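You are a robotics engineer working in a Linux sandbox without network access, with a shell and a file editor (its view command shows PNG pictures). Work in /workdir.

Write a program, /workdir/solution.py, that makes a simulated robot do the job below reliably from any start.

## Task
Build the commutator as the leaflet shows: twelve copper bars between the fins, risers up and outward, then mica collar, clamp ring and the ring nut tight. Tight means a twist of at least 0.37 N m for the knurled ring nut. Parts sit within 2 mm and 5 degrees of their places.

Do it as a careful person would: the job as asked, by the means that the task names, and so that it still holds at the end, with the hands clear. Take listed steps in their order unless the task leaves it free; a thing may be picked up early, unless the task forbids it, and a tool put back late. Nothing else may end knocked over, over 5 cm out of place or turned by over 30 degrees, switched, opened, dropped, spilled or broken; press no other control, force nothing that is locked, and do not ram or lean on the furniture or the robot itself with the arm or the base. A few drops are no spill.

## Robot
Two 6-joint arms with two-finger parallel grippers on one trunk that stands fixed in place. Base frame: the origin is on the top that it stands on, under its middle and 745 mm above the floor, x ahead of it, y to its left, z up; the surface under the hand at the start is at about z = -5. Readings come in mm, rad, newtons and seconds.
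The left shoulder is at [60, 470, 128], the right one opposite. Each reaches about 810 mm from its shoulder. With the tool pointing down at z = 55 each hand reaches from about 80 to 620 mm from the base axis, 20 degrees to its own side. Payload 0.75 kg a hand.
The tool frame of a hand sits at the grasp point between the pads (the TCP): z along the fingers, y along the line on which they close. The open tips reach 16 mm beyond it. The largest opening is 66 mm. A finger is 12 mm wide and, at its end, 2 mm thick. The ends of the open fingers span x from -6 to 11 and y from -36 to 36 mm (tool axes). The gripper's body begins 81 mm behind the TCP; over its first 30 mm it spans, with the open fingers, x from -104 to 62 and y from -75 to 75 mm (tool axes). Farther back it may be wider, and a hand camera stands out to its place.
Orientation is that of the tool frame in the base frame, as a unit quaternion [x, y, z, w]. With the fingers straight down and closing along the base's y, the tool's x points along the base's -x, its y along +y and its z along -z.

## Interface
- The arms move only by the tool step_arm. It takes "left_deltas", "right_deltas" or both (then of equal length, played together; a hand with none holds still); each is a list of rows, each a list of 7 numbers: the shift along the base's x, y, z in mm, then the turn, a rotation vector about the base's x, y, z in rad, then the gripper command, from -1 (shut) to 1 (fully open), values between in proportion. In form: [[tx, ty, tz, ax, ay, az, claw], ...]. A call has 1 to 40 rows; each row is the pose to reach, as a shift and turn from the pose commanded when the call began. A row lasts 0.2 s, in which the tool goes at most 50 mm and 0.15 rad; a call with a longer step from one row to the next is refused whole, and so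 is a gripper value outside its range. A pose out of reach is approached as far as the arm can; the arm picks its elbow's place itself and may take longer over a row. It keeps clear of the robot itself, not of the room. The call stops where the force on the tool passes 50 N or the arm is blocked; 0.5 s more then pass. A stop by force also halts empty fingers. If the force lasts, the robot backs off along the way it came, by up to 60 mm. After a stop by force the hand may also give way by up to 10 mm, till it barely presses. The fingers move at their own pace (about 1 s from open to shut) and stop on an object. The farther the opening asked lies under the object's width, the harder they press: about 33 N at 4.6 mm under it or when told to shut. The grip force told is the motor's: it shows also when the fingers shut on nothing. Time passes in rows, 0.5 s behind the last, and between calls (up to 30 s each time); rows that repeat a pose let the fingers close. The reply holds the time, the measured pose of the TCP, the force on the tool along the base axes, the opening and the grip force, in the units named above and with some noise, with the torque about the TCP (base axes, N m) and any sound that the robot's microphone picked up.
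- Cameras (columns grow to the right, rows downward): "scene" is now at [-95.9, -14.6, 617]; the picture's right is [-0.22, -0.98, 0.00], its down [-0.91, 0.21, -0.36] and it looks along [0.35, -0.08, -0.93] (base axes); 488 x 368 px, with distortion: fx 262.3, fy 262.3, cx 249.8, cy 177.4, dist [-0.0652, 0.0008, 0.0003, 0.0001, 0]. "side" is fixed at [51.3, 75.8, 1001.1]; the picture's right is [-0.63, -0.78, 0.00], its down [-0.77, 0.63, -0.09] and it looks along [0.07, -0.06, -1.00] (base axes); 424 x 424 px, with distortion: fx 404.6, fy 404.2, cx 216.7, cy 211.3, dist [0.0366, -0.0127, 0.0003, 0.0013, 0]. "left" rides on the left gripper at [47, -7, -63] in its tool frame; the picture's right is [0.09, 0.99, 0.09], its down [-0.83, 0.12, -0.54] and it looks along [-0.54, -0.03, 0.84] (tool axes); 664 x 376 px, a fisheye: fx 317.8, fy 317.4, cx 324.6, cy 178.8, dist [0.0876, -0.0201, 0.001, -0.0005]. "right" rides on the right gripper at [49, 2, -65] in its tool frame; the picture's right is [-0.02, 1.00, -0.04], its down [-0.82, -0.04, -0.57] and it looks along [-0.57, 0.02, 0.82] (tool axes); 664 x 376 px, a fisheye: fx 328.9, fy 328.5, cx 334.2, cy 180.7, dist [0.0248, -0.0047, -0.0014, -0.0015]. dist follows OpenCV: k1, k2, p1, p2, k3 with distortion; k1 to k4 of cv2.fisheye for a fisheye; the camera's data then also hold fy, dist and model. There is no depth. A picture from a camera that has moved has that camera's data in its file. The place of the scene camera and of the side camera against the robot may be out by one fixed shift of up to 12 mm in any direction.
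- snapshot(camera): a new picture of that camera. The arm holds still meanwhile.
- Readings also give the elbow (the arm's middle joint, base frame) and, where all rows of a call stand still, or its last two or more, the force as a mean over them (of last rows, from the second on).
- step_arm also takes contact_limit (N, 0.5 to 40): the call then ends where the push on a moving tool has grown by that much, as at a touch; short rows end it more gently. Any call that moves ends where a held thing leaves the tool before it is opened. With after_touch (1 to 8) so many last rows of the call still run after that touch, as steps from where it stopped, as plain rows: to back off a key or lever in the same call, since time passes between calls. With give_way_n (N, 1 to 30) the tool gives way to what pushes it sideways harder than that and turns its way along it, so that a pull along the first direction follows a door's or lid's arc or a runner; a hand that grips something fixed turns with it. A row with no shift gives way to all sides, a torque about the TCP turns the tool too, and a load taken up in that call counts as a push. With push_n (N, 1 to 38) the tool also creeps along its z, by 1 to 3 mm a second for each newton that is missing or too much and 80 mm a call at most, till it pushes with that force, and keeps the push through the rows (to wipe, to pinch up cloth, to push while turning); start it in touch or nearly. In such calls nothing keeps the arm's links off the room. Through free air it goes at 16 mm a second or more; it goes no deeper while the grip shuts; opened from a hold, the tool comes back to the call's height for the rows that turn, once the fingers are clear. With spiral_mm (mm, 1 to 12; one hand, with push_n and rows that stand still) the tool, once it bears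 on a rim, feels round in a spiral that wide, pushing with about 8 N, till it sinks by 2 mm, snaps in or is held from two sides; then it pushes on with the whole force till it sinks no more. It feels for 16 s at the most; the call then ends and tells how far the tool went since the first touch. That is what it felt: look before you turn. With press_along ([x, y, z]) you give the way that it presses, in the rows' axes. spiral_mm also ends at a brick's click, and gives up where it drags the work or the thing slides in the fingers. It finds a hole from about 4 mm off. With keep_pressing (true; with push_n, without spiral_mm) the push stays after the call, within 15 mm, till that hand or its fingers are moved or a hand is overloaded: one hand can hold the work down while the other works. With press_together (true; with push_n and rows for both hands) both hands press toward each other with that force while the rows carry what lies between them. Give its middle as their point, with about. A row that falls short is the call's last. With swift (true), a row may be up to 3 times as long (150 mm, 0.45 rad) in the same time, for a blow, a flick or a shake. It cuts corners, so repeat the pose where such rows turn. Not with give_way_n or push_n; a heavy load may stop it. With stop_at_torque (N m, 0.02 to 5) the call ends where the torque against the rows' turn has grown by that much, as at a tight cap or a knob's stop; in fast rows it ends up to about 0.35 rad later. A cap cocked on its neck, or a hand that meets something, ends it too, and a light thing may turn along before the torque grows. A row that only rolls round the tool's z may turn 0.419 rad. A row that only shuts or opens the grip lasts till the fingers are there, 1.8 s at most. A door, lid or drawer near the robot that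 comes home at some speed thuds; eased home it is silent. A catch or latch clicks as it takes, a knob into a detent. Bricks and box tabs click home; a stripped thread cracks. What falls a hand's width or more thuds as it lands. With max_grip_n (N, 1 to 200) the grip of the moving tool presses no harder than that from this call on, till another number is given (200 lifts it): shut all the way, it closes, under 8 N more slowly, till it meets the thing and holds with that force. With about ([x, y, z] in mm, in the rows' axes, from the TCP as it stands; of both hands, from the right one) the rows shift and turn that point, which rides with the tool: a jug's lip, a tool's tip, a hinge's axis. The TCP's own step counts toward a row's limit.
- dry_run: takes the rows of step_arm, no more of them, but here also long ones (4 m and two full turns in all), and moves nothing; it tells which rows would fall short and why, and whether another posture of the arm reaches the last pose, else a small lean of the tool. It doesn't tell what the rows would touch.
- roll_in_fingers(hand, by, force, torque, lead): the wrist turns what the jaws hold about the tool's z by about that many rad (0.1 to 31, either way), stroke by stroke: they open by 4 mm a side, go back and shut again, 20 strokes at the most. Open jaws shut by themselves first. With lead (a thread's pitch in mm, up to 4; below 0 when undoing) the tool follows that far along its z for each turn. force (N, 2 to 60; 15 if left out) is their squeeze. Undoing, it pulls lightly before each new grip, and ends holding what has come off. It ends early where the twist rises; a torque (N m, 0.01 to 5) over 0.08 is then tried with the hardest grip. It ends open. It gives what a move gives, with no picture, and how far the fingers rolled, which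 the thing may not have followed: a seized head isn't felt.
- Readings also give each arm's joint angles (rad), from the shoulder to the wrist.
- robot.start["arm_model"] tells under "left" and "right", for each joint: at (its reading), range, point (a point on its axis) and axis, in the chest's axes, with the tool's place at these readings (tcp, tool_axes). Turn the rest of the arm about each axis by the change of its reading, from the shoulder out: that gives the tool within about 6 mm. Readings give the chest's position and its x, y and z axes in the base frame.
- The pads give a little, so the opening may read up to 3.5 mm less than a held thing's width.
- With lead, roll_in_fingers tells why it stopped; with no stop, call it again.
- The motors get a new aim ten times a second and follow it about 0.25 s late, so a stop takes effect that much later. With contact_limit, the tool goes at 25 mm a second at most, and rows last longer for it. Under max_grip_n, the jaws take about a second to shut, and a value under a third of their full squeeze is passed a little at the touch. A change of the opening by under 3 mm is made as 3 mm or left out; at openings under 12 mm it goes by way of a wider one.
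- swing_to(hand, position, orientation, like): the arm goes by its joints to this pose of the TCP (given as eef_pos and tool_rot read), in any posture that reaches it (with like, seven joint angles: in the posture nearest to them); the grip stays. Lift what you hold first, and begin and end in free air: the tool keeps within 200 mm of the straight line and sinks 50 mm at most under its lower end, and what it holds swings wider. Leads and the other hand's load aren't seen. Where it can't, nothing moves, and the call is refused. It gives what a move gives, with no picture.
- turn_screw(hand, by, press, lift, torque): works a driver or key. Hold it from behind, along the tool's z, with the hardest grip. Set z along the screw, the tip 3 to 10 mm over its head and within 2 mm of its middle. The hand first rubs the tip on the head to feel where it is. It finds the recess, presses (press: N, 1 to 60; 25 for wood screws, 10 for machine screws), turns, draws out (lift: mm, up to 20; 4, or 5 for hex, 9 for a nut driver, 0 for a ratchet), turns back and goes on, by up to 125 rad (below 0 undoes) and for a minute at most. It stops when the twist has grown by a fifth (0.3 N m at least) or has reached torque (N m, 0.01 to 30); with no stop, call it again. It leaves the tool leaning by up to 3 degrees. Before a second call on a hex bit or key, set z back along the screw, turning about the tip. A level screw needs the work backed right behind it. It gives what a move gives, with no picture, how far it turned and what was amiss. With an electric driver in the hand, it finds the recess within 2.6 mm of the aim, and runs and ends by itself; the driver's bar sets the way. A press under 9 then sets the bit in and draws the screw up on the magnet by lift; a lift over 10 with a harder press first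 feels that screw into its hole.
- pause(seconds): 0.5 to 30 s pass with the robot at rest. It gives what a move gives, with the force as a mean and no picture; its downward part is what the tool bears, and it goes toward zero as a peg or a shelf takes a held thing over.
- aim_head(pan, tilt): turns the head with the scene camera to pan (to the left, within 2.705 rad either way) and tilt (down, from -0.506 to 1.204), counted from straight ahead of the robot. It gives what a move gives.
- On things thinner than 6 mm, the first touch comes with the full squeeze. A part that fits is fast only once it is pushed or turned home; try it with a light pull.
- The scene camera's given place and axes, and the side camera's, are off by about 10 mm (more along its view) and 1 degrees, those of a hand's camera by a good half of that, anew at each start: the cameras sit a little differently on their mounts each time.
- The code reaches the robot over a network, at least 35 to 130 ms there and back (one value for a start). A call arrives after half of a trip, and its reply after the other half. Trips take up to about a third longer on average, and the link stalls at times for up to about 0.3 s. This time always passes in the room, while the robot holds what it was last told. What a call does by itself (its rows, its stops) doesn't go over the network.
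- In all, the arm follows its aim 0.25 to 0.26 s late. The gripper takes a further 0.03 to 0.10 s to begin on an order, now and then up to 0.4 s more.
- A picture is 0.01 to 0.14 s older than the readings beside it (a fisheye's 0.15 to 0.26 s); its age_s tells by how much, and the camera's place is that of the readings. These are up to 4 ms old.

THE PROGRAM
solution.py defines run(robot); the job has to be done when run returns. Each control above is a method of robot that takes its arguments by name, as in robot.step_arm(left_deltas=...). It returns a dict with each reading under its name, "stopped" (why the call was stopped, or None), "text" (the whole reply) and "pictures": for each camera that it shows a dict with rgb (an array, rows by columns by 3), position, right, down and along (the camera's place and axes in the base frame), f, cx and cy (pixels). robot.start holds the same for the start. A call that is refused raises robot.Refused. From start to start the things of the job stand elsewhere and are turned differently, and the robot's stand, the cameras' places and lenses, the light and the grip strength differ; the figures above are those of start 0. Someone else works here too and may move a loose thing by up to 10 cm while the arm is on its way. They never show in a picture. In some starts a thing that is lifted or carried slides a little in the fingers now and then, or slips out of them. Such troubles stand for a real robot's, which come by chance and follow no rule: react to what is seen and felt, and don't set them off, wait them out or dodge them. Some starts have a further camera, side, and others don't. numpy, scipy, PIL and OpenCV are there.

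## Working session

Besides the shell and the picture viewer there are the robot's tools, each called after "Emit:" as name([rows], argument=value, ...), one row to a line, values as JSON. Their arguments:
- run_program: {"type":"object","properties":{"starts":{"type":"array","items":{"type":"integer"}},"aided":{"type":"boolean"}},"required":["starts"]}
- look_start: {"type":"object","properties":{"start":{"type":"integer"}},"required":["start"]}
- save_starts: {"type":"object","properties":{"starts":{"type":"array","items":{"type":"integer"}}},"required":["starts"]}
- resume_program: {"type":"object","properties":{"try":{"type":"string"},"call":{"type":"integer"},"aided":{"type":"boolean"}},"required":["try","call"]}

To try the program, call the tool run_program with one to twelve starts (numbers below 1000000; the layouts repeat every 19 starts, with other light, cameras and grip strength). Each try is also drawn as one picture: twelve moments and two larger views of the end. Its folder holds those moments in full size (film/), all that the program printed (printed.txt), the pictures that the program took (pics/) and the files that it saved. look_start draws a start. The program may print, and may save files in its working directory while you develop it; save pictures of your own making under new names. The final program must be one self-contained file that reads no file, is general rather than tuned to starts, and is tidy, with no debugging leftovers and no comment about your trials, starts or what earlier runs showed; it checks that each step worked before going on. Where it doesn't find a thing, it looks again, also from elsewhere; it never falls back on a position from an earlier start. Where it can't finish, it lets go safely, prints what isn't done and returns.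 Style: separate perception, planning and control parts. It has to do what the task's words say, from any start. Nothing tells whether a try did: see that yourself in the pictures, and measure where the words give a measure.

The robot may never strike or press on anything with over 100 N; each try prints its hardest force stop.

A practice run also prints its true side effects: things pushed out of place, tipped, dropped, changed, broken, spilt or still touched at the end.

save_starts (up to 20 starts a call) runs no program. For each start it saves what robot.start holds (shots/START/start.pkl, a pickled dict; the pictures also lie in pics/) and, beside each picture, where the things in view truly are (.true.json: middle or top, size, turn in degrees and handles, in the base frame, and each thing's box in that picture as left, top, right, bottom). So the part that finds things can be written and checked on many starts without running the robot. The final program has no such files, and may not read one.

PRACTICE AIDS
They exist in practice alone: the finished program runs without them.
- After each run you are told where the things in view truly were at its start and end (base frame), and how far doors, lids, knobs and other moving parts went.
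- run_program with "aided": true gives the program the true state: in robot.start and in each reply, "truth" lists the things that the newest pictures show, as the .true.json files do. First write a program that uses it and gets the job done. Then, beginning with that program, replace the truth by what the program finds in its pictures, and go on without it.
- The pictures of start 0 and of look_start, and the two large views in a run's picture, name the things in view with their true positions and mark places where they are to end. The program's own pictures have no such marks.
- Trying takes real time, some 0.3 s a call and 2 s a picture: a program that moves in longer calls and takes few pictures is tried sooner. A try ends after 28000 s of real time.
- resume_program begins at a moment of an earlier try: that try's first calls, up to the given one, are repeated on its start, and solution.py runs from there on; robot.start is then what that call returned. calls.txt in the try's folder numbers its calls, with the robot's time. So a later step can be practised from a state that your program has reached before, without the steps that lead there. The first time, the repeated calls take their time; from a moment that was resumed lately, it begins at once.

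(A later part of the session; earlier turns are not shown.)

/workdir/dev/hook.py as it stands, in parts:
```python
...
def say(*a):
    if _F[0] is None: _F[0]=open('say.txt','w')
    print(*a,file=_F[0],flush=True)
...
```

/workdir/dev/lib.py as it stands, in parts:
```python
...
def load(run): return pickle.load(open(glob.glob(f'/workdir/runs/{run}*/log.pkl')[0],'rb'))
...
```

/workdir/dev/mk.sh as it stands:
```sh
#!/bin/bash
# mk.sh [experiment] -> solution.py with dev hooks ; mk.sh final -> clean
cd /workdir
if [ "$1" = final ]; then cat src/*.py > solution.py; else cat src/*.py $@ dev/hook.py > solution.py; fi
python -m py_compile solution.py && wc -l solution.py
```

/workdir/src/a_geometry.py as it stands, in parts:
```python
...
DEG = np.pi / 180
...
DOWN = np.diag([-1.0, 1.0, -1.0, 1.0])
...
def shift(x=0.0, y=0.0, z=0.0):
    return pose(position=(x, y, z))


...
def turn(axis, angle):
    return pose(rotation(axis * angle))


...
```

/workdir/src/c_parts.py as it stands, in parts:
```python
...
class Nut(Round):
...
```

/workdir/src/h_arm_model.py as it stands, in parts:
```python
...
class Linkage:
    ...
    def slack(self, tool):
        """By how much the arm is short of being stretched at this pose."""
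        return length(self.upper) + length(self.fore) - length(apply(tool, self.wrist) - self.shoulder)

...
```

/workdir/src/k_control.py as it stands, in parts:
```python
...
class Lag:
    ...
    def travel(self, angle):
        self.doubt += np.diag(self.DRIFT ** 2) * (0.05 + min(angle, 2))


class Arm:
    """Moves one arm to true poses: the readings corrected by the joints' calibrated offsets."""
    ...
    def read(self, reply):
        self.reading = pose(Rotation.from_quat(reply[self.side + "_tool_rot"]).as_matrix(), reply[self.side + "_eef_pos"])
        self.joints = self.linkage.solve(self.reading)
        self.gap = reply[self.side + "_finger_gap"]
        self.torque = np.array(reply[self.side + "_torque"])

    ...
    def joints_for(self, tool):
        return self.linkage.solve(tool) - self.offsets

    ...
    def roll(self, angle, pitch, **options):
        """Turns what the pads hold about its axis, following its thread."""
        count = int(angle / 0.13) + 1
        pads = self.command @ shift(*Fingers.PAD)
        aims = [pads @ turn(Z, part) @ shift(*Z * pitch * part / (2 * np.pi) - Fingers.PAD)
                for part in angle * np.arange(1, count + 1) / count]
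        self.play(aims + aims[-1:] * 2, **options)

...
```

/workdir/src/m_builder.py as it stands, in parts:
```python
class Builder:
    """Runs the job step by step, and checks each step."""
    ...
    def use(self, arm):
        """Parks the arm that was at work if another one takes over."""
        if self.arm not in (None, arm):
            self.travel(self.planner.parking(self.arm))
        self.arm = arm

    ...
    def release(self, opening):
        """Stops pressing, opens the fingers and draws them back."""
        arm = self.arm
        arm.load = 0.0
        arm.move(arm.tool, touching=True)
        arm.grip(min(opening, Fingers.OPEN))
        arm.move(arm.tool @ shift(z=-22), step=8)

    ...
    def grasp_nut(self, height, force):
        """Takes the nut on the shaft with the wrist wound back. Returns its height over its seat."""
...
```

```bash
cd /workdir && for r in runs/011*; do echo $r; sed -n '/TIGHTEN/,$p' $r/say.txt | grep -v "move \|RELEASE\|GRASP" | cut -c1-200; done
```

```text
runs/011_start31
#444 TIGHTEN
   #448 find 288 score 0.73 sight 150 [ 285.2  -75.1   76.5   -0.9   -1.3 -151.8] vs exp [ 0.6 -0.7 -2.6 -0.7  1.4 -0. ]
height 4.416492018350269
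tq [-0.15 -0.06  0.15] 43.0 [-3.9  2.8  7.4  0.7 -0.7 -0.3]
   #460 find 288 score 0.69 sight 148 [ 284.8  -75.6   75.4   -0.5   -1.5 -151.8] vs exp [ 1.2 -0.4  0.1 -1.1  1.1  0. ]
height 3.2842373935444726
tq [-0.28  0.12  0.14] 43.0 [ 3.8  2.5 10.4  1.4 -1.5 -0.6]
   #473 find 288 score 0.72 sight 126 [ 284.9  -75.6   74.3   -0.8   -1.6 -151.8] vs exp [ 1.1 -0.4  0.1 -1.1  1.5  0. ]
height 2.176538627251702
tq [ 0.12 -0.13  0.1 ] 43.0 [-3.   2.1  7.1  0.7 -0.4  0.1]
   #485 find 288 score 0.75 sight 125 [ 285.3  -75.4   73.2   -1.    -1.6 -151.8] vs exp [ 0.6 -0.4  0.1 -0.9  1.6  0. ]
height 1.1112236904772885
tq [-0.11  0.05  0.12] 43.0 [-3.2  2.   6.1  0.8 -0.3 -0. ]
   #497 find 288 score 0.72 sight 125 [ 285.4  -75.4   72.2   -1.1   -1.4 -151.8] vs exp [ 0.5 -0.3  0.2 -0.8  1.6  0. ]
height 0.11278783951769356
   #500 step_arm ['stopped in row 14 (right hand): the torque grew by the amount asked; the commanded pose is now the measured one']
stop [ 0.18 -0.14 -0.1 ] -1.0145350357797138
   #506 find 288 score 0.74 sight 125 [ 285.3  -75.4   72.2   -1.1   -1.4 -151.8] vs exp [ 0.6 -0.4 -0.  -0.7  1.6  0. ]
height 0.07770161190356362
tq [-0.06 -0.07  0.27] 44.0 -148.57 [-0.1  7.1 10.6  1.5 -0.  -0.3]
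tq [-0.02 -0.07  0.45] 44.0 -148.1 [-0.1  7.1 10.6  1.5 -0.  -0.8]
tq [ 0.08 -0.01  0.4 ] 43.8 -146.84 [-0.   7.1 10.6  1.4 -0.1 -0.5]
tq [ 0.04 -0.03  0.33] 43.8 -145.88 [ 0.1  7.1 10.6  1.4 -0.1 -0.6]
tq [ 0.05 -0.06  0.32] 43.7 -144.76 [ 0.   7.1 10.6  1.4  0.  -0.5]
tq [ 0.11 -0.06  0.31] 43.5 -143.69 [ 0.1  7.1 10.6  1.4 -0.  -0.5]
tq [ 0.   -0.11  0.29] 43.5 -142.55 [ 0.2  7.1 10.6  1.5 -0.1 -0.3]
tq [ 0.09 -0.04  0.23] 43.4 -141.84 [ 0.2  7.1 10.6  1.4 -0.1 -0.6]
tq [ 0.04 -0.08  0.17] 43.4 -140.5 [ 0.3  7.2 10.6  1.5 -0.  -0.3]
tq [-0.02 -0.12  0.12] 43.2 -139.61 [ 0.2  7.2 10.7  1.4 -0.1 -0.4]
tq [ 0.04 -0.1   0.12] 43.0 -138.65 [ 0.2  7.3 10.7  1.4 -0.2 -0.3]
tq [ 0.14 -0.09  0.16] 42.9 -137.93 [ 0.4  7.2 10.7  1.5 -0.2 -0.6]
tq [0.05 0.   0.52] 42.9 -137.44 [ 0.4  7.3 10.7  1.3 -0.1 -1.2]
tq [0.07 0.02 0.61] 42.9 -136.5 [ 0.3  7.2 10.7  1.4 -0.1 -1.2]
tq [0.08 0.   0.69] 42.9 -135.74 [ 0.5  7.3 10.7  1.5 -0.1 -1.5]
runs/011_start6
#371 TIGHTEN
   #375 find 288 score 0.73 sight 173 [ 266.2  -46.8   79.2    0.5   -0.3 -149.9] vs exp [ 0.9 -0.1 -1.6 -0.5 -0.3  0. ]
height 5.408244057918196
tq [0.14 0.24 0.11] 46.2 [-2.2  1.9  8.6  0.8 -0.8 -0.2]
   #387 find 288 score 0.73 sight 151 [ 266.1  -46.9   78.4   -0.    -0.2 -149.9] vs exp [ 1.  -0.1  0.4 -0.1  0.1  0. ]
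height 4.576776777627046
tq [0.05 0.17 0.17] 46.2 [-2.9  2.1  5.4  0.5 -0.4  0.1]
   #399 find 288 score 0.70 sight 146 [ 265.8  -46.9   77.2    0.5   -0.2 -149.9] vs exp [ 1.3 -0.2 -0.  -0.4 -0.4 -0. ]
height 3.3736293567556004
tq [-0.15  0.29  0.15] 46.2 [ 0.8 -0.7 17.   1.3 -0.9 -0.4]
   #412 find 288 score 0.73 sight 126 [ 265.9  -46.7   75.8    0.    -0.2 -149.9] vs exp [ 1.1 -0.3 -0.1 -0.2  0.1  0. ]
height 2.0556281356943202
tq [0.06 0.12 0.13] 46.2 [-3.5  2.4  5.5  0.5 -0.3 -0.2]
   #424 find 288 score 0.72 sight 123 [ 265.9  -47.1   74.8    0.5   -0.3 -149.9] vs exp [ 1.3 -0.   0.2 -0.5 -0.3  0. ]
height 1.026212631755726
   #427 step_arm ['stopped in row 21 (right hand): the torque grew by the amount asked; the commanded pose is now the measured one']
stop [ 0.   -0.14 -0.35] -0.18854217325736577
   #433 find 288 score 0.70 sight 124 [ 266.2  -46.7   74.6   -0.    -0.5 -149.9] vs exp [ 0.8 -0.2 -0.3 -0.4  0.3 -0. ]
height 0.7649805762658701
tq [-0.61 -0.19  0.16] 45.1 -148.14 [ 2.5  0.5  7.3  0.6 -0.1 -1.7]
tq [-0.68 -0.13  0.17] 45.1 -147.06 [ 2.6  0.4  7.3  0.6 -0.1 -1.6]
tq [-0.82 -0.14  0.12] 45.1 -145.74 [ 2.6  0.5  7.3  0.6 -0.1 -1.3]
tq [-0.23 -0.18  0.17] 45.0 -145.0 [ 2.7  0.5  7.3  0.6 -0.1 -1.6]
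tq [-0.63 -0.1   0.19] 45.0 -143.87 [ 2.7  0.4  7.3  0.5 -0.1 -1.4]
tq [-0.66 -0.18  0.16] 45.0 -143.08 [ 2.7  0.4  7.3  0.6 -0.  -1.7]
tq [-0.78 -0.1   0.17] 45.0 -141.9 [ 2.7  0.4  7.3  0.6 -0.  -1.5]
tq [-0.81 -0.15  0.17] 45.0 -141.3 [ 2.8  0.4  7.3  0.6 -0.  -2. ]
tq [-0.75 -0.13  0.19] 45.0 -140.21 [ 2.8  0.4  7.3  0.6 -0.  -1.9]
tq [-0.86 -0.09  0.14] 45.0 -139.02 [ 2.8  0.4  7.3  0.5 -0.1 -1.6]
tq [-0.84 -0.11  0.14] 45.0 -137.92 [ 3.   0.2  7.2  0.5 -0.1 -1.5]
tq [-0.9  -0.07  0.19] 45.0 -136.85 [ 3.   0.2  7.2  0.5 -0.1 -1.5]
tq [-0.63 -0.07  0.19] 45.0 -136.21 [ 3.   0.1  7.2  0.5  0.  -1.9]
tq [-0.69 -0.07  0.2 ] 45.0 -135.03 [ 3.1  0.2  7.2  0.5  0.  -1.7]
tq [-0.7  -0.07  0.2 ] 45.0 -133.89 [ 3.   0.1  7.2  0.4  0.  -1.6]
tq [-0.53 -0.06  0.21] 44.8 -133.07 [ 3.   0.1  7.2  0.4  0.  -1.8]
tq [-0.56 -0.06  0.18] 44.8 -131.89 [ 3.1  0.   7.1  0.4  0.  -1.6]
tq [-0.54 -0.02  0.23] 44.8 -131.01 [ 3.1  0.1  7.1  0.4 -0.1 -1.7]
tq [-0.62 -0.05  0.17] 44.8 -129.9 [ 3.1  0.2  7.3  0.3 -0.1 -1.5]
tq [-0.33  0.23  0.12] 44.8 -128.57 [ 3.1  0.1  7.3  0.4 -0.  -1.3]
tq [-0.5  -0.02  0.24] 44.8 -127.97 [ 3.2  0.1  7.3  0.4 -0.  -1.7]
tq [-0.75  0.01  0.21] 45.0 -127.15 [ 3.2  0.1  7.3  0.4 -0.  -1.9]
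tq [-0.5  -0.01  0.21] 45.0 -125.92 [ 3.1  0.   7.4  0.4  0.1 -1.7]
tq [-0.66  0.02  0.16] 45.0 -124.8 [ 3.1 -0.   7.4  0.3  0.1 -1.6]
tq [-0.52 -0.01  0.18] 45.0 -124.29 [ 3.1  0.   7.4  0.3  0.  -2. ]
tq [-0.55  0.02  0.21] 45.0 -122.78 [ 3.  -0.1  7.4  0.3  0.  -1.5]
tq [ 0.93 -0.31  0.16] 45.0 -121.88 [ 3.  -0.2  7.4  0.4 -0.1 -1.6]
tq [-0.36  0.27  0.14] 45.0 -120.37 [ 3.  -0.3  7.4  0.4 -0.1 -1.1]
tq [-0.47  0.32  0.15] 45.0 -119.43 [ 3.1 -0.3  7.4  0.4 -0.1 -1.2]
tq [-0.64  0.1   0.17] 45.0 -118.73 [ 3.1 -0.3  7.4  0.4 -0.  -1.5]
tq [-0.14 -0.03  0.18] 45.0 -117.96 [ 3.1 -0.2  7.4  0.4  0.1 -1.8]
tq [-0.6   0.07  0.14] 45.0 -116.73 [ 3.1 -0.3  7.4  0.3  0.1 -1.5]
tq [-0.63  0.07  0.2 ] 44.8 -116.13 [ 3.2 -0.3  7.4  0.3  0.1 -2. ]
tq [ 0.95 -0.35  0.15] 44.8 -114.66 [ 3.2 -0.4  7.4  0.4  0.  -1.5]
tq [ 0.05 -0.05  0.21] 44.8 -113.86 [ 3.1 -0.4  7.4  0.4  0.  -1.7]
tq [-0.2  -0.03  0.2 ] 44.8 -112.89 [ 3.1 -0.5  7.4  0.4 -0.1 -1.6]
tq [-0.35  0.    0.21] 44.8 -111.89 [ 3.1 -0.4  7.4  0.4  0.1 -1.7]
tq [-0.67  0.13  0.23] 44.8 -110.73 [ 3.1 -0.5  7.4  0.4  0.1 -1.6]
tq [-0.23  0.    0.17] 44.8 -110.03 [ 3.1 -0.5  7.4  0.4  0.1 -1.9]
tq [ 0.69 -0.22  0.15] 44.8 -108.53 [ 2.9 -0.8  7.7  0.5 -0.2 -1.3]
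tq [-0.02  0.22  0.13] 44.8 -107.49 [ 3.  -0.8  7.7  0.5 -0.1 -1.3]
tq [-0.59  0.47  0.18] 44.8 -106.45 [ 3.  -0.8  7.7  0.5 -0.1 -1.2]
tq [-0.53  0.35  0.16] 44.8 -105.63 [ 3.  -0.8  7.7  0.5 -0.1 -1.4]
tq [-0.62  0.48  0.16] 44.8 -104.7 [ 3.  -0.9  7.7  0.5 -0.1 -1.5]
tq [-0.55  0.18  0.21] 44.8 -104.0 [ 3.  -0.8  7.7  0.5 -0.1 -1.8]
tq [-0.34  0.11  0.2 ] 44.8 -102.85 [ 2.9 -0.9  7.7  0.5 -0.1 -1.7]
tq [-0.48  0.13  0.23] 44.8 -101.95 [ 2.9 -0.9  7.8  0.5  0.  -1.8]
tq [-0.58  0.19  0.22] 44.8 -100.54 [ 3.1 -0.8  7.5  0.5  0.  -1.5]
tq [-0.54  0.24  0.21] 44.8 -99.91 [ 3.1 -0.8  7.5  0.5 -0.  -1.8]
tq [-0.3   0.12  0.21] 44.8 -98.77 [ 3.1 -0.8  7.5  0.5 -0.  -1.6]
tq [-0.54  0.26  0.19] 44.8 -97.81 [ 3.1 -0.8  7.5  0.5 -0.  -1.7]
tq [-0.76  0.33  0.21] 44.8 -96.65 [ 3.1 -0.9  7.5  0.5 -0.  -1.5]
tq [-0.71  0.34  0.22] 44.8 -96.02 [ 3.1 -0.9  7.5  0.5 -0.1 -1.8]
tq [-0.71  0.35  0.19] 44.6 -94.68 [ 3.  -1.   7.5  0.4  0.  -1.5]
tq [-0.71  0.34  0.2 ] 44.6 -93.62 [ 3.1 -0.9  7.5  0.4  0.  -1.5]
tq [ 0.65 -0.11  0.15] 44.6 -92.56 [ 2.9 -1.1  7.4  0.5  0.  -1.5]
tq [-0.21  0.06  0.21] 44.6 -91.85 [ 2.8 -1.1  7.4  0.5  0.  -1.7]
tq [-0.58  0.25  0.21] 44.6 -90.78 [ 2.8 -1.2  7.4  0.5  0.1 -1.7]
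tq [-0.63  0.38  0.23] 44.6 -89.85 [ 2.8 -1.1  7.4  0.5  0.1 -1.8]
tq [ 0.89 -0.69  0.14] 44.6 -88.5 [ 2.8 -1.3  7.4  0.5 -0.  -1.3]
```

View /workdir/runs/011_start6/film.png

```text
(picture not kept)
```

```bash
cd /workdir && sed -n '/#421 /,/#437 /p' runs/011_start6/say.txt | head -22 | cut -c1-200; cat > dev/e8.py <<'E'
REPLAY=('011_start6',426)
def tighten(self):
    scene = self.scene; robot=self.robot
    def tr(tag):
        r=robot.snapshot(camera=arm.side); T=r['truth']; T=T['things'] if isinstance(T,dict) else T
        say('>>',tag,'q5 %.1f'%np.degrees(arm.joints[5]),'tq',arm.torque[2],'gap',arm.gap,[{k:v for k,v in t.items() if k not in('name','box','size')} for t in T if 'nut' in t['name']],[t['yaw'] for t in T if 'clamp' in t['name']])
    over = shift(z=50) @ scene.fitted[-1].place @ DOWN
    self.use(max(self.arms, key=lambda arm: arm.linkage.slack(over)))
    arm = self.arm
    self.travel(over @ turn(Z, -Arm.ROLL - arm.joints_for(over)[5]))
    height = 7
    for i in range(14):
        height = self.grasp_nut(height, 12)
        if i==4: tr('grasped')
        try:
            arm.roll(2 * Arm.ROLL, Nut.PITCH, stop_at_torque=0.2)
        except Trouble:
            break
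        height -= 1.2
        self.release(arm.gap + 13)
    tr('stop')
    self.release(arm.gap + 13); tr('released')
    height = self.grasp_nut(height, 200); tr('regrip')
    for _ in range(25):
        arm.roll(5*DEG, Nut.PITCH); tr('step')
        if arm.torque[2] > 1.3: break
    self.release(arm.gap + 13); tr('released')
Builder.tighten=tighten
E
dev/mk.sh dev/e8.py
```

```text
1503 solution.py
```

Emit:
resume_program(try="011_start6", call=426, aided=true)

```text
start 6: the program ran to its end; ended at 957 s after 68 calls; force stops 0; side effects: none; picture: runs/012_start6/film.png
truly, at the start (base frame, mm): copper bar middle [164.0, 176.0, 23.0], turned 2.0 degrees; copper bar middle [165.0, 130.0, 23.0], turned 12.0 degrees; copper bar middle [166.0, 86.0, 23.0], turned 2.0 degrees; copper bar middle [233.0, 177.0, 23.0], turned -8.0 degrees; copper bar middle [234.0, 133.0, 23.0], turned 2.0 degrees; copper bar middle [236.0, 88.0, 23.0], turned 2.0 degrees; copper bar middle [201.0, -204.0, 23.0], turned -22.0 degrees; copper bar middle [176.0, -241.0, 23.0], turned -34.0 degrees; copper bar middle [151.0, -278.0, 23.0], turned -34.0 degrees; copper bar middle [258.0, -243.0, 23.0], turned -34.0 degrees; copper bar middle [233.0, -280.0, 23.0], turned -34.0 degrees; copper bar middle [209.0, -317.0, 23.0], turned -34.0 degrees; mica collar middle [351.0, 177.0, 2.0], turned -103.0 degrees; steel clamp ring middle [378.0, -147.0, 4.0], turned -79.0 degrees; knurled ring nut middle [344.0, -287.0, -1.0], turned -64.0 degrees; leaflet middle [562.0, -106.0, 127.0], turned -100.0 degrees
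truly, at the end (base frame, mm): copper bar middle [251.0, -4.0, 41.0], turned 113.0 degrees; copper bar middle [233.0, -18.0, 41.0], turned 142.0 degrees; copper bar middle [226.0, -39.0, 41.0], turned 172.0 degrees; copper bar middle [294.0, -10.0, 41.0], turned 53.0 degrees; copper bar middle [308.0, -28.0, 41.0], turned 23.0 degrees; copper bar middle [273.0, -1.0, 41.0], turned 83.0 degrees; copper bar middle [262.0, -87.0, 41.0], turned -97.0 degrees; copper bar middle [242.0, -78.0, 41.0], turned -127.0 degrees; copper bar middle [229.0, -60.0, 41.0], turned -156.0 degrees; copper bar middle [311.0, -50.0, 41.0], turned -6.0 degrees; copper bar middle [302.0, -70.0, 41.0], turned -37.0 degrees; copper bar middle [284.0, -84.0, 41.0], turned -67.0 degrees; mica collar middle [268.0, -44.0, 62.0], turned -114.0 degrees; steel clamp ring middle [268.0, -43.0, 66.0], turned -115.0 degrees; knurled ring nut middle [268.0, -44.0, 84.0], turned 61.0 degrees; pocket block middle [200.0, -258.0, 1.0], turned -124.0 degrees
cpu 44
```

```bash
cd /workdir && grep -h ">>\|MISM\|step_arm\|Error" runs/012*/say.txt | cut -c1-200
```

```text
>> grasped q5 -148.3 tq 0.12 gap 46.2 [{'centre': [268.0, -44.0, 85.0], 'yaw': -119.0, 'tilt': 0, 'foot_top_z': [78.0, 91.0]}] [-109.0]
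   #428 step_arm ['stopped in row 10 (right hand): the torque grew by the amount asked; the commanded pose is now the measured one']
>> stop q5 -85.5 tq -0.34 gap 45.9 [{'centre': [268.0, -44.0, 85.0], 'yaw': -175.0, 'tilt': 0, 'foot_top_z': [78.0, 91.0]}] [-115.0]
>> released q5 -86.8 tq -0.07 gap 58.9 [{'centre': [268.0, -44.0, 85.0], 'yaw': -175.0, 'tilt': 0, 'foot_top_z': [78.0, 91.0]}] [-115.0]
>> regrip q5 -148.9 tq 0.02 gap 45.8 [{'centre': [268.0, -44.0, 85.0], 'yaw': -174.0, 'tilt': 0, 'foot_top_z': [78.0, 91.0]}] [-115.0]
>> step q5 -143.9 tq 0.09 gap 45.8 [{'centre': [268.0, -44.0, 85.0], 'yaw': -179.0, 'tilt': 0, 'foot_top_z': [78.0, 91.0]}] [-115.0]
>> step q5 -138.9 tq 0.13 gap 45.8 [{'centre': [268.0, -44.0, 85.0], 'yaw': 176.0, 'tilt': 0, 'foot_top_z': [78.0, 91.0]}] [-115.0]
>> step q5 -133.9 tq 0.1 gap 45.8 [{'centre': [268.0, -44.0, 85.0], 'yaw': 171.0, 'tilt': 0, 'foot_top_z': [78.0, 91.0]}] [-115.0]
>> step q5 -128.6 tq 0.14 gap 45.8 [{'centre': [268.0, -44.0, 85.0], 'yaw': 166.0, 'tilt': 0, 'foot_top_z': [78.0, 91.0]}] [-115.0]
>> step q5 -124.2 tq 0.18 gap 45.8 [{'centre': [268.0, -44.0, 85.0], 'yaw': 161.0, 'tilt': 0, 'foot_top_z': [78.0, 91.0]}] [-115.0]
>> step q5 -118.8 tq 0.18 gap 45.8 [{'centre': [268.0, -44.0, 85.0], 'yaw': 156.0, 'tilt': 0, 'foot_top_z': [78.0, 91.0]}] [-115.0]
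>> step q5 -114.0 tq 0.19 gap 45.6 [{'centre': [268.0, -44.0, 85.0], 'yaw': 151.0, 'tilt': 0, 'foot_top_z': [78.0, 91.0]}] [-115.0]
>> step q5 -108.9 tq 0.17 gap 45.6 [{'centre': [268.0, -44.0, 84.0], 'yaw': 146.0, 'tilt': 0, 'foot_top_z': [78.0, 91.0]}] [-115.0]
>> step q5 -103.9 tq 0.17 gap 45.6 [{'centre': [268.0, -44.0, 84.0], 'yaw': 141.0, 'tilt': 0, 'foot_top_z': [78.0, 91.0]}] [-115.0]
>> step q5 -98.8 tq 0.16 gap 45.6 [{'centre': [268.0, -44.0, 84.0], 'yaw': 136.0, 'tilt': 0, 'foot_top_z': [78.0, 91.0]}] [-115.0]
>> step q5 -93.8 tq 0.19 gap 45.6 [{'centre': [268.0, -44.0, 84.0], 'yaw': 131.0, 'tilt': 0, 'foot_top_z': [78.0, 91.0]}] [-115.0]
>> step q5 -88.7 tq 0.17 gap 45.6 [{'centre': [268.0, -44.0, 84.0], 'yaw': 126.0, 'tilt': 0, 'foot_top_z': [78.0, 91.0]}] [-115.0]
>> step q5 -84.0 tq 0.2 gap 45.6 [{'centre': [268.0, -44.0, 84.0], 'yaw': 121.0, 'tilt': 0, 'foot_top_z': [78.0, 91.0]}] [-115.0]
>> step q5 -79.0 tq 0.21 gap 45.6 [{'centre': [268.0, -44.0, 84.0], 'yaw': 116.0, 'tilt': 0, 'foot_top_z': [78.0, 91.0]}] [-115.0]
>> step q5 -73.7 tq 0.12 gap 45.6 [{'centre': [268.0, -44.0, 84.0], 'yaw': 111.0, 'tilt': 0, 'foot_top_z': [78.0, 91.0]}] [-115.0]
>> step q5 -68.9 tq 0.2 gap 45.6 [{'centre': [268.0, -44.0, 84.0], 'yaw': 106.0, 'tilt': 0, 'foot_top_z': [78.0, 91.0]}] [-115.0]
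>> step q5 -64.2 tq 0.21 gap 45.8 [{'centre': [268.0, -44.0, 84.0], 'yaw': 101.0, 'tilt': 0, 'foot_top_z': [78.0, 91.0]}] [-115.0]
>> step q5 -58.9 tq 0.2 gap 45.8 [{'centre': [268.0, -44.0, 84.0], 'yaw': 96.0, 'tilt': 0, 'foot_top_z': [78.0, 91.0]}] [-115.0]
>> step q5 -54.3 tq 0.23 gap 45.8 [{'centre': [268.0, -44.0, 84.0], 'yaw': 91.0, 'tilt': 0, 'foot_top_z': [78.0, 91.0]}] [-115.0]
>> step q5 -49.1 tq 0.22 gap 45.8 [{'centre': [268.0, -44.0, 84.0], 'yaw': 86.0, 'tilt': 0, 'foot_top_z': [78.0, 91.0]}] [-115.0]
>> step q5 -44.2 tq 0.21 gap 45.6 [{'centre': [268.0, -44.0, 84.0], 'yaw': 81.0, 'tilt': 0, 'foot_top_z': [78.0, 91.0]}] [-115.0]
>> step q5 -39.1 tq 0.2 gap 45.6 [{'centre': [268.0, -44.0, 84.0], 'yaw': 76.0, 'tilt': 0, 'foot_top_z': [78.0, 91.0]}] [-115.0]
>> step q5 -34.0 tq 0.21 gap 45.6 [{'centre': [268.0, -44.0, 84.0], 'yaw': 71.0, 'tilt': 0, 'foot_top_z': [78.0, 91.0]}] [-115.0]
>> step q5 -29.3 tq 0.15 gap 45.6 [{'centre': [268.0, -44.0, 84.0], 'yaw': 66.0, 'tilt': 0, 'foot_top_z': [78.0, 91.0]}] [-115.0]
>> step q5 -24.4 tq 0.14 gap 45.6 [{'centre': [268.0, -44.0, 84.0], 'yaw': 61.0, 'tilt': 0, 'foot_top_z': [78.0, 91.0]}] [-115.0]
>> released q5 -24.1 tq -0.01 gap 58.6 [{'centre': [268.0, -44.0, 84.0], 'yaw': 61.0, 'tilt': 0, 'foot_top_z': [78.0, 91.0]}] [-115.0]
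```

```bash
cd /workdir && python - <<'E'
s=open('dev/e8.py').read()
s=s.replace("""    for _ in range(25):
        arm.roll(5*DEG, Nut.PITCH); tr('step')
        if arm.torque[2] > 1.3: break
""","""    arm.roll(125*DEG,Nut.PITCH)
    for _ in range(70):
        arm.roll((4 if arm.torque[2]<.3 else 1.5)*DEG, Nut.PITCH); tr('step')
        if arm.torque[2] > 1.5 or arm.joints[5]>2.8: break
""")
s=s.replace("[{k:v for k,v in t.items() if k not in('name','box','size')} for t","[(t['yaw'],t['centre'][2]) for t")
open('dev/e8.py','w').write(s)
E
dev/mk.sh dev/e8.py
```

```text
1504 solution.py
```

Emit:
resume_program(try="011_start6", call=426, aided=true)

```text
start 6: the program ran to its end; ended at 1023 s after 160 calls; force stops 0; side effects: none; picture: runs/013_start6/film.png
truly, at the start (base frame, mm): copper bar middle [164.0, 176.0, 23.0], turned 2.0 degrees; copper bar middle [165.0, 130.0, 23.0], turned 12.0 degrees; copper bar middle [166.0, 86.0, 23.0], turned 2.0 degrees; copper bar middle [233.0, 177.0, 23.0], turned -8.0 degrees; copper bar middle [234.0, 133.0, 23.0], turned 2.0 degrees; copper bar middle [236.0, 88.0, 23.0], turned 2.0 degrees; copper bar middle [201.0, -204.0, 23.0], turned -22.0 degrees; copper bar middle [176.0, -241.0, 23.0], turned -34.0 degrees; copper bar middle [151.0, -278.0, 23.0], turned -34.0 degrees; copper bar middle [258.0, -243.0, 23.0], turned -34.0 degrees; copper bar middle [233.0, -280.0, 23.0], turned -34.0 degrees; copper bar middle [209.0, -317.0, 23.0], turned -34.0 degrees; mica collar middle [351.0, 177.0, 2.0], turned -103.0 degrees; steel clamp ring middle [378.0, -147.0, 4.0], turned -79.0 degrees; knurled ring nut middle [344.0, -287.0, -1.0], turned -64.0 degrees; leaflet middle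 [562.0, -106.0, 127.0], turned -100.0 degrees
truly, at the end (base frame, mm): copper bar middle [251.0, -4.0, 41.0], turned 113.0 degrees; copper bar middle [234.0, -18.0, 41.0], turned 143.0 degrees; copper bar middle [226.0, -39.0, 41.0], turned 173.0 degrees; copper bar middle [294.0, -10.0, 41.0], turned 53.0 degrees; copper bar middle [308.0, -28.0, 41.0], turned 23.0 degrees; copper bar middle [273.0, -1.0, 41.0], turned 83.0 degrees; copper bar middle [262.0, -87.0, 41.0], turned -97.0 degrees; copper bar middle [242.0, -78.0, 41.0], turned -127.0 degrees; copper bar middle [228.0, -61.0, 41.0], turned -157.0 degrees; copper bar middle [311.0, -50.0, 41.0], turned -7.0 degrees; copper bar middle [302.0, -70.0, 41.0], turned -37.0 degrees; copper bar middle [284.0, -84.0, 41.0], turned -67.0 degrees; steel clamp ring middle [269.0, -43.0, 66.0], turned -121.0 degrees; knurled ring nut middle [268.0, -44.0, 84.0], turned -28.0 degrees; pocket block middle [200.0, -258.0, 1.0], turned -124.0 degrees; pocket block middle [194.0, 132.0, 1.0], turned -88.0 degrees
cpu 45
```

```bash
cd /workdir && grep -h ">>\|MISM\|step_arm\|Error" runs/013*/say.txt | cut -c1-200 | sed 's/>> step//'
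```

```text
>> grasped q5 -148.3 tq 0.12 gap 46.2 [(-119.0, 85.0)] [-109.0]
   #428 step_arm ['stopped in row 9 (right hand): the torque grew by the amount asked; the commanded pose is now the measured one']
>> stop q5 -90.3 tq -0.25 gap 44.8 [(-160.0, 85.0)] [-117.0]
>> released q5 -91.1 tq -0.01 gap 57.8 [(-160.0, 85.0)] [-117.0]
>> regrip q5 -148.8 tq 0.05 gap 45.0 [(-160.0, 85.0)] [-117.0]
 q5 -20.3 tq 0.11 gap 45.0 [(71.0, 84.0)] [-117.0]
 q5 -16.4 tq 0.13 gap 45.0 [(67.0, 84.0)] [-117.0]
 q5 -12.4 tq 0.11 gap 45.0 [(63.0, 84.0)] [-117.0]
 q5 -8.5 tq 0.17 gap 45.0 [(59.0, 84.0)] [-117.0]
 q5 -4.7 tq 0.14 gap 45.0 [(55.0, 84.0)] [-117.0]
 q5 -0.4 tq 0.14 gap 45.0 [(51.0, 84.0)] [-117.0]
 q5 3.4 tq 0.12 gap 45.0 [(47.0, 84.0)] [-117.0]
 q5 7.5 tq 0.15 gap 45.0 [(43.0, 84.0)] [-117.0]
 q5 11.3 tq 0.13 gap 45.0 [(39.0, 84.0)] [-117.0]
 q5 15.6 tq 0.13 gap 45.0 [(35.0, 84.0)] [-117.0]
 q5 19.4 tq 0.16 gap 45.0 [(31.0, 84.0)] [-117.0]
 q5 23.3 tq 0.13 gap 45.0 [(27.0, 84.0)] [-117.0]
 q5 27.2 tq 0.15 gap 45.0 [(23.0, 84.0)] [-117.0]
 q5 31.4 tq 0.17 gap 45.0 [(19.0, 84.0)] [-117.0]
 q5 35.3 tq 0.16 gap 45.0 [(15.0, 84.0)] [-117.0]
 q5 39.4 tq 0.13 gap 45.0 [(11.0, 84.0)] [-117.0]
 q5 43.0 tq 0.2 gap 45.0 [(7.0, 84.0)] [-117.0]
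 q5 47.2 tq 0.38 gap 45.0 [(3.0, 84.0)] [-117.0]
 q5 48.2 tq 0.44 gap 45.0 [(2.0, 84.0)] [-117.0]
 q5 49.8 tq 0.47 gap 45.0 [(0.0, 84.0)] [-117.0]
 q5 51.2 tq 0.58 gap 45.0 [(-1.0, 84.0)] [-117.0]
 q5 52.4 tq 0.63 gap 45.0 [(-3.0, 84.0)] [-117.0]
 q5 53.3 tq 0.76 gap 45.0 [(-3.0, 84.0)] [-117.0]
 q5 54.9 tq 0.8 gap 45.0 [(-5.0, 84.0)] [-118.0]
 q5 56.1 tq 0.94 gap 45.0 [(-6.0, 84.0)] [-118.0]
 q5 57.4 tq 1.09 gap 45.0 [(-7.0, 84.0)] [-118.0]
 q5 58.8 tq 1.23 gap 45.0 [(-9.0, 84.0)] [-118.0]
 q5 60.4 tq 1.36 gap 45.0 [(-10.0, 84.0)] [-118.0]
 q5 61.5 tq 1.44 gap 45.0 [(-11.0, 84.0)] [-118.0]
 q5 62.7 tq 1.47 gap 45.0 [(-12.0, 84.0)] [-118.0]
 q5 64.7 tq 1.4 gap 45.1 [(-13.0, 84.0)] [-118.0]
 q5 66.3 tq 1.38 gap 45.4 [(-13.0, 84.0)] [-118.0]
 q5 67.5 tq 1.42 gap 45.4 [(-13.0, 84.0)] [-118.0]
 q5 69.6 tq 1.3 gap 45.8 [(-13.0, 84.0)] [-119.0]
 q5 71.0 tq 1.24 gap 45.8 [(-13.0, 84.0)] [-119.0]
 q5 72.6 tq 1.24 gap 45.8 [(-13.0, 84.0)] [-119.0]
 q5 74.1 tq 1.22 gap 45.8 [(-13.0, 84.0)] [-119.0]
 q5 75.6 tq 1.17 gap 45.8 [(-14.0, 84.0)] [-119.0]
 q5 77.1 tq 1.11 gap 45.8 [(-14.0, 84.0)] [-119.0]
 q5 79.3 tq 0.7 gap 45.4 [(-14.0, 84.0)] [-119.0]
 q5 81.1 tq 0.72 gap 45.1 [(-14.0, 84.0)] [-119.0]
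 q5 82.1 tq 0.82 gap 45.0 [(-14.0, 84.0)] [-119.0]
 q5 83.7 tq 0.9 gap 44.8 [(-14.0, 84.0)] [-119.0]
 q5 84.9 tq 0.85 gap 44.6 [(-14.0, 84.0)] [-119.0]
 q5 86.7 tq 0.92 gap 44.5 [(-14.0, 84.0)] [-119.0]
 q5 88.1 tq 1.03 gap 44.5 [(-14.0, 84.0)] [-119.0]
 q5 89.3 tq 1.09 gap 44.5 [(-14.0, 84.0)] [-119.0]
 q5 90.4 tq 1.08 gap 44.5 [(-14.0, 84.0)] [-119.0]
 q5 92.2 tq 1.15 gap 44.5 [(-14.0, 84.0)] [-120.0]
 q5 93.4 tq 1.19 gap 44.5 [(-15.0, 84.0)] [-120.0]
 q5 95.1 tq 1.18 gap 44.5 [(-15.0, 84.0)] [-120.0]
 q5 96.4 tq 1.12 gap 44.5 [(-15.0, 84.0)] [-120.0]
 q5 99.0 tq 0.63 gap 43.8 [(-15.0, 84.0)] [-120.0]
 q5 101.1 tq 0.29 gap 43.5 [(-16.0, 84.0)] [-120.0]
 q5 104.7 tq 0.54 gap 43.8 [(-20.0, 84.0)] [-121.0]
 q5 106.4 tq 0.44 gap 43.7 [(-21.0, 84.0)] [-121.0]
 q5 107.9 tq 0.51 gap 43.7 [(-23.0, 84.0)] [-121.0]
 q5 109.1 tq 0.63 gap 43.7 [(-24.0, 84.0)] [-121.0]
 q5 110.5 tq 0.73 gap 43.5 [(-25.0, 84.0)] [-121.0]
 q5 111.8 tq 0.78 gap 43.5 [(-26.0, 84.0)] [-121.0]
 q5 113.7 tq 0.69 gap 43.4 [(-26.0, 84.0)] [-121.0]
 q5 115.7 tq 0.45 gap 42.9 [(-26.0, 84.0)] [-121.0]
 q5 117.4 tq 0.31 gap 42.6 [(-26.0, 84.0)] [-121.0]
 q5 119.0 tq 0.42 gap 42.6 [(-26.0, 84.0)] [-121.0]
 q5 121.1 tq -0.07 gap 41.9 [(-26.0, 84.0)] [-121.0]
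 q5 123.3 tq 0.94 gap 41.6 [(-26.0, 84.0)] [-121.0]
 q5 125.1 tq 0.76 gap 41.3 [(-27.0, 84.0)] [-121.0]
 q5 126.1 tq 0.95 gap 40.8 [(-27.0, 84.0)] [-121.0]
 q5 127.5 tq 1.08 gap 40.6 [(-27.0, 84.0)] [-121.0]
 q5 129.4 tq 0.84 gap 40.3 [(-28.0, 84.0)] [-121.0]
>> released q5 129.5 tq 0.03 gap 53.4 [(-28.0, 84.0)] [-121.0]
```

```bash
cd /workdir && python - <<'E'
exec(open('/workdir/dev/lib.py').read())
for run in('011_start31','013'):
    st,L=load(run)
    print([(n,r['right_grip_force'],r['right_finger_gap']) for k,kw,r,n in L if k=='step_arm' and 'max_grip_n' in kw and r['right_grip_force']>1][-9:])
st,L=load('011_start31')
for k,kw,r,n in L:
    if k=='step_arm' and 498<=n<=524 and n%2==0: print(n,r['right_grip_force'],r['right_finger_gap'],r['right_wrist_force'],r['right_eef_pos'],r['right_torque'][2])
E
grep -A12 "#496 " runs/011_start31/say.txt | cut -c1-170 | head -20; python dev/show.py 011_start31 2 1 497 506
```

```text
[(360, 32.8, 17.3), (380, 32.5, 30.2), (433, 33.0, 43.7), (450, 9.2, 43.0), (463, 9.7, 43.5), (475, 9.7, 43.4), (487, 9.4, 43.4), (499, 10.0, 47.4), (509, 33.2, 44.0)]
[(295, 32.6, 18.1), (338, 33.2, 48.3), (360, 32.8, 45.8), (377, 9.4, 46.2), (389, 9.8, 46.2), (402, 9.9, 46.2), (414, 9.7, 46.2), (426, 9.8, 46.2), (437, 32.7, 45.0)]
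498 0.2 59.0 [1.5, 1.1, 2.3] [283.6, -77.7, 89.1] 0.03
500 10.0 46.2 [-2.4, -3.5, 0.2] [280.7, -66.3, 85.2] -0.1
502 0.1 59.0 [-1.3, -0.9, -0.6] [280.1, -67.3, 85.5] -0.07
504 0.0 59.0 [4.4, 9.3, -1.2] [284.5, -74.7, 105.2] -0.05
508 0.1 59.0 [-4.6, -8.1, -0.9] [284.2, -77.6, 89.3] -0.02
510 32.8 44.0 [-2.8, -7.6, -0.1] [284.2, -77.8, 89.3] 0.27
512 32.6 43.8 [-3.8, -9.7, 0.3] [284.1, -77.7, 89.3] 0.4
514 31.9 43.7 [-4.6, -9.2, 0.5] [284.0, -77.6, 89.3] 0.32
516 30.8 43.5 [-3.4, -8.7, 0.0] [283.8, -77.5, 89.3] 0.29
518 30.5 43.4 [-4.4, -10.3, 0.1] [283.7, -77.5, 89.3] 0.17
520 29.5 43.0 [-4.6, -9.8, 0.4] [283.7, -77.5, 89.2] 0.12
522 29.0 42.9 [-3.6, -10.9, -0.6] [283.5, -77.4, 89.2] 0.52
524 28.9 42.9 [-3.6, -10.7, -0.1] [283.4, -77.3, 89.2] 0.69
   #496 r move [283.4 -76.8 105.5] left [-0.4  0.8  0.3  0.2  0.1 -0. ] F [2.0, 4.6, 0.0] gap 59.0 Tz -0.09 
   #497 find 288 score 0.72 sight 125 [ 285.4  -75.4   72.2   -1.1   -1.4 -151.8] vs exp [ 0.5 -0.3  0.2 -0.8  1.6  0. ]
   #498 r move [282.8 -76.8  91.7] left [ 0.6  0.4  0.9 -0.3  0.2 -0.2] F [1.5, 1.1, 2.3] gap 59.0 Tz 0.03 
height 0.11278783951769356
   #500 step_arm ['stopped in row 14 (right hand): the torque grew by the amount asked; the commanded pose is now the measured one']
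stop [ 0.18 -0.14 -0.1 ] -1.0145350357797138
#500 RELEASE 
   #501 r move [279.4 -65.9  87. ] left [ 0.   0.   0.   0.2  0.  -0. ] F [-0.6, 0.5, -0.8] gap 46.1 Tz 0.0 T
   #503 r move [278.8 -67.1 109.3] left [ 0.   0.6  2.4  0.7 -0.2 -0. ] F [-0.2, 1.5, -4.6] gap 59.0 Tz -0.03 
#503 GRASP_NUT  
   #505 r move [283.4 -76.8 105.7] left [-0.4  0.6 -0.7  0.  -0.3 -0. ] F [3.7, 6.2, 0.6] gap 59.0 Tz -0.05 
   #506 find 288 score 0.74 sight 125 [ 285.3  -75.4   72.2   -1.1   -1.4 -151.8] vs exp [ 0.6 -0.4 -0.  -0.7  1.6  0. ]
   #507 r move [282.7 -76.8  91.7] left [-0.4  1.2 -0.3 -0.2  0.2  0.2] F [0.8, 1.1, 3.9] gap 59.0 Tz 0.03 
```

View /workdir/tmp/a.png

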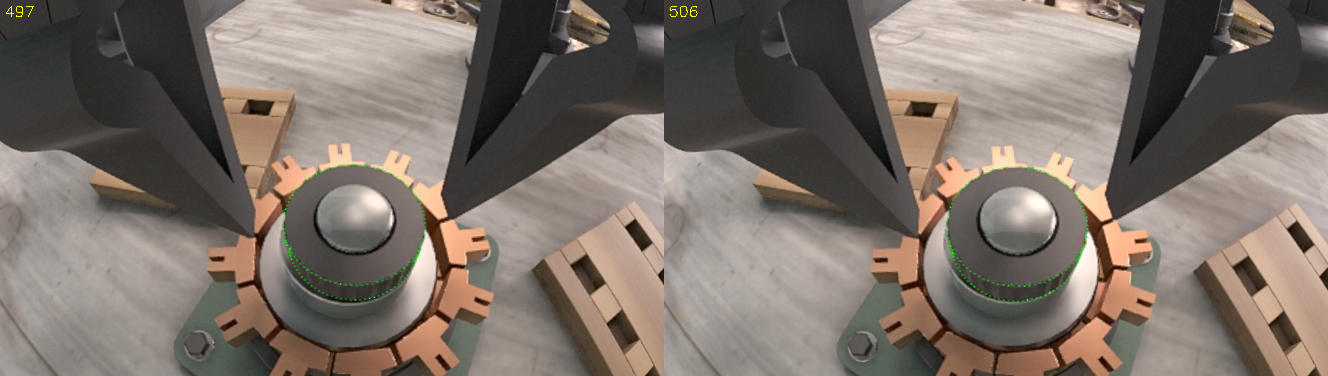

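```bash
cd /workdir && sed -n '/SPOT_HUB/,/CHOOSE/p' runs/011_start31/say.txt | grep -v move| cut -c1-170; grep -B6 -A1 TROUBLE runs/011_start31/say.txt | cut -c1-170;  grep "plan " runs/011_start31/say.txt | cut -c1-190; python dev/show.py 011_start31 2 1 298
```

```text
#39 SPOT_HUB 
   cal True [287.2 -75.3  13.1   0.    0.   -2.7] 0.9991 [array([ 0.1, -0.1, -0.1, -1. ,  0.2,  1. ]), array([-1. , -0.4,  0.3,  2.5, -0.4,  1.1])]
#42 SEE_HUB  
   #42 find 2007 score 0.75 sight 699 [287.4 -75.8  13.1  -0.2  -0.1  -2.7] vs exp [ 0.3 -0.5  0.1  0.1 -0.2  0. ]
   cal True [287.1 -75.5  12.9   0.    0.   -2.7] 0.9991 [array([ 0.1, -0. , -0.1, -1. ,  0.2,  1.1]), array([-1. , -0.3,  0.3,  2.5, -0.4,  1.1])]
#45 SEE_HUB  
   #45 find 2007 score 0.73 sight 993 [288.3 -75.2  13.2  -0.7  -0.2  -3. ] vs exp [ 1.2  0.3  0.3  0.2 -0.7 -0.3]
   cal True [287.  -75.2  13.4   0.    0.   -2.7] 0.999 [array([ 0.1, -0.1, -0.1, -1. ,  0.3,  1. ]), array([-1. , -0.3,  0.1,  2.6, -0.2,  0.9])]
#49 SEE_HUB  
   #49 find 2007 score 0.73 sight 938 [287.4 -75.5  13.9  -0.5   0.2  -2.7] vs exp [ 0.4 -0.2  0.5 -0.2 -0.5  0. ]
   cal True [286.9 -75.1  13.5   0.    0.   -2.7] 0.9985 [array([ 0.1, -0.1, -0.2, -1. ,  0.3,  1. ]), array([-1. , -0.2,  0.1,  2.6, -0.2,  0.9])]
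#54 SEE_HUB  
   #54 find 2007 score 0.66 sight 696 [287.9 -74.8  13.6  -0.3  -0.2  -2.6] vs exp [ 1.   0.4  0.1  0.2 -0.3  0.1]
   cal True [286.6 -75.4  13.6   0.    0.   -2.6] 0.9978 [array([ 0.2, -0. , -0.2, -1.1,  0.2,  1.3]), array([-1. , -0.3,  0.1,  2.6, -0.2,  0.9])]
#57 SEE_HUB  
   #57 find 2007 score 0.70 sight 963 [287.9 -74.7  13.5  -0.5  -0.5  -2.4] vs exp [ 1.3  0.7 -0.2  0.5 -0.5  0.2]
   cal True [286.  -75.3  13.9   0.    0.   -2.6] 0.9972 [array([ 0.3, -0.1, -0.1, -0.9,  0.4,  1.2]), array([-0.9, -0.3,  0.2,  2.6, -0.2,  0.9])]
#61 SEE_HUB  
   #61 find 2007 score 0.68 sight 977 [286.1 -75.5  13.9  -0.3  -0.2  -2.5] vs exp [ 0.1 -0.2 -0.   0.2 -0.3  0.1]
   cal True [286.  -75.4  13.9   0.    0.   -2.6] 0.9975 [array([ 0.2, -0.1, -0.1, -0.8,  0.3,  1.2]), array([-0.9, -0.3,  0.2,  2.6, -0.2,  0.9])]
#61 SEARCH 
    copper bar [261.7  82.7  -2.7   0.    0.  -47.4] 0.67 *
    copper bar [230.7  54.3  -3.3   0.    0.  -46.3] 0.69 *
    copper bar [216.2 132.2  -3.1   0.    0.  -46.3] 0.67 *
    copper bar [248.2 161.6  -3.2   0.    0.  -47.5] 0.63 *
    copper bar [ 268.6 -258.3   -3.3    0.     0.    14.8] 0.67 *
    copper bar [185.  102.6  -3.4   0.    0.  -47.6] 0.69 *
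    copper bar [ 181.7 -192.3   -3.5    0.     0.    15.7] 0.7 *
    copper bar [ 192.7 -234.1   -3.4    0.     0.    15.6] 0.66 *
    copper bar [ 203.9 -275.7   -3.3    0.     0.    14.9] 0.66 *
    copper bar [293.1 111.5  -2.8   0.    0.  -36.8] 0.69 *
    copper bar [ 257.2 -216.4   -3.3    0.     0.    15.5] 0.68 *
    copper bar [ 547.2 -313.    -3.4    0.     0.    44.5] 0.49 *
    copper bar [ 559.5 -205.8   -2.9    0.     0.   152.1] 0.43 
    mica collar [ 334.9 -193.6   -8.7    0.     0.     0. ] 0.71 *
    mica collar [ 560.7 -290.8   -8.6    0.     0.     0. ] 0.43 
    mica collar [ 603.  -186.3   -9.2    0.     0.    -0. ] 0.46 
    clamp ring [449.8  30.7  -9.6   0.    0.    0. ] 0.7 *
    clamp ring [ 560.8 -291.    -9.7    0.     0.    -0. ] 0.47 
    ring nut [ 280.6 -403.5   -9.5    0.     0.     0. ] 0.63 *
    ring nut [ 563.9 -282.2   -9.1    0.     0.    -0. ] 0.5 
#61 CHOOSE  copper bar 
   #295 find 494 score 0.84 sight 121 [321.5 -98.8  15.8  -0.1  -0.2 -32. ] vs exp [-0.2 -0.3  1.5  0.4  0.3  0.5]
#295 CHOOSE  copper bar 
   plan right 12.39 [ 547.2 -313.    -3.4    0.     0.    44.5] -> [328.8 -77.3  13.9   0.    0.   -2.6] tilt 15 rolls -1.84 -0.51 slack 63.0
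#295 TAKE 
   #297 r move [ 538.7 -300.5   83.4] left [ 0.  -1.3 -2.2 -0.2  0.1 -0.1] F [0.7, -0.1, 4.1] gap 36.3 Tz 0.08 
   #298 find 386 score 0.46 sight 143 [ 558.2 -315.7    3.2    0.4    0.3   54.1] vs exp [ 6.  -9.7  6.6  0.1  0.5  9.6]
TROUBLE a copper bar is not where it was seen
#298 SURVEY
   plan left 6.16 [216.2 132.2  -3.1   0.    0.  -46.3] -> [266.3 -37.4  13.9   0.    0.  117.4] tilt 0 rolls -1.26 1.64 slack 43.0
   plan left 6.19 [261.7  82.7  -2.7   0.    0.  -47.4] -> [288.  -32.7  13.9   0.    0.   87.4] tilt 15 rolls -1.59 1.23 slack 61.0
   plan left 6.24 [230.7  54.3  -3.3   0.    0.  -46.3] -> [250.  -52.4  13.9   0.    0.  147.4] tilt 15 rolls -1.03 2.05 slack 69.0
   plan left 6.38 [248.2 161.6  -3.2   0.    0.  -47.5] -> [309.1 -39.4  13.9   0.    0.   57.4] tilt 15 rolls -1.72 0.63 slack 67.0
   plan left 6.42 [185.  102.6  -3.4   0.    0.  -47.6] -> [243.3 -73.5  13.9   0.    0.  177.4] tilt 15 rolls 2.18 -0.46 slack 64.0
   plan left 6.59 [293.1 111.5  -2.8   0.    0.  -36.8] -> [324.  -55.7  13.9   0.    0.   27.4] tilt 15 rolls -1.51 -0.01 slack 53.0
   plan right 4.5 [ 192.7 -234.1   -3.4    0.     0.    15.6] -> [ 263.  -111.5   13.9    0.     0.  -122.6] tilt 0 rolls -0.8 1.6 slack 173.0
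   plan right 4.57 [ 203.9 -275.7   -3.3    0.     0.    14.9] -> [ 284.1 -118.2   13.9    0.     0.   -92.6] tilt 0 rolls -0.91 1.02 slack 167.0
   plan right 4.6 [ 181.7 -192.3   -3.5    0.     0.    15.7] -> [ 248.1  -95.1   13.9    0.     0.  -152.6] tilt 0 rolls -0.7 2.18 slack 167.0
   plan right 4.64 [ 257.2 -216.4   -3.3    0.     0.    15.5] -> [ 305.8 -113.4   13.9    0.     0.   -62.6] tilt 0 rolls -0.95 0.46 slack 149.0
   plan right 4.97 [ 268.6 -258.3   -3.3    0.     0.    14.8] -> [322.1 -98.5  13.9   0.    0.  -32.6] tilt 0 rolls -1.05 -0.07 slack 127.0
   plan right 12.39 [ 547.2 -313.    -3.4    0.     0.    44.5] -> [328.8 -77.3  13.9   0.    0.   -2.6] tilt 15 rolls -1.84 -0.51 slack 63.0
   plan right 5.05 [ 246.  -175.3   -3.4    0.     0.    24.7] -> [328.8 -77.3  13.9   0.    0.   -2.6] tilt 0 rolls -1.01 -0.57 slack 106.0
   plan right 5.54 [ 334.9 -193.4   -9.4    0.     0.     0. ] -> [286.  -75.4  47.2   0.    0.   64.9] tilt 0 rolls -0.4 -0.1 slack 127.0
   plan left 9.18 [449.   30.3  -8.7   0.    0.   -0. ] -> [286.  -75.4  49.    0.    0.   87.4] tilt 15 rolls -2.6 2.6 slack 49.0
   plan right 6.07 [ 280.7 -403.4   -9.6    0.     0.    -0. ] -> [286.  -75.4  72.1   0.    0.   64.9] tilt 0 rolls -0.12 -0.1 slack 120.0
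```

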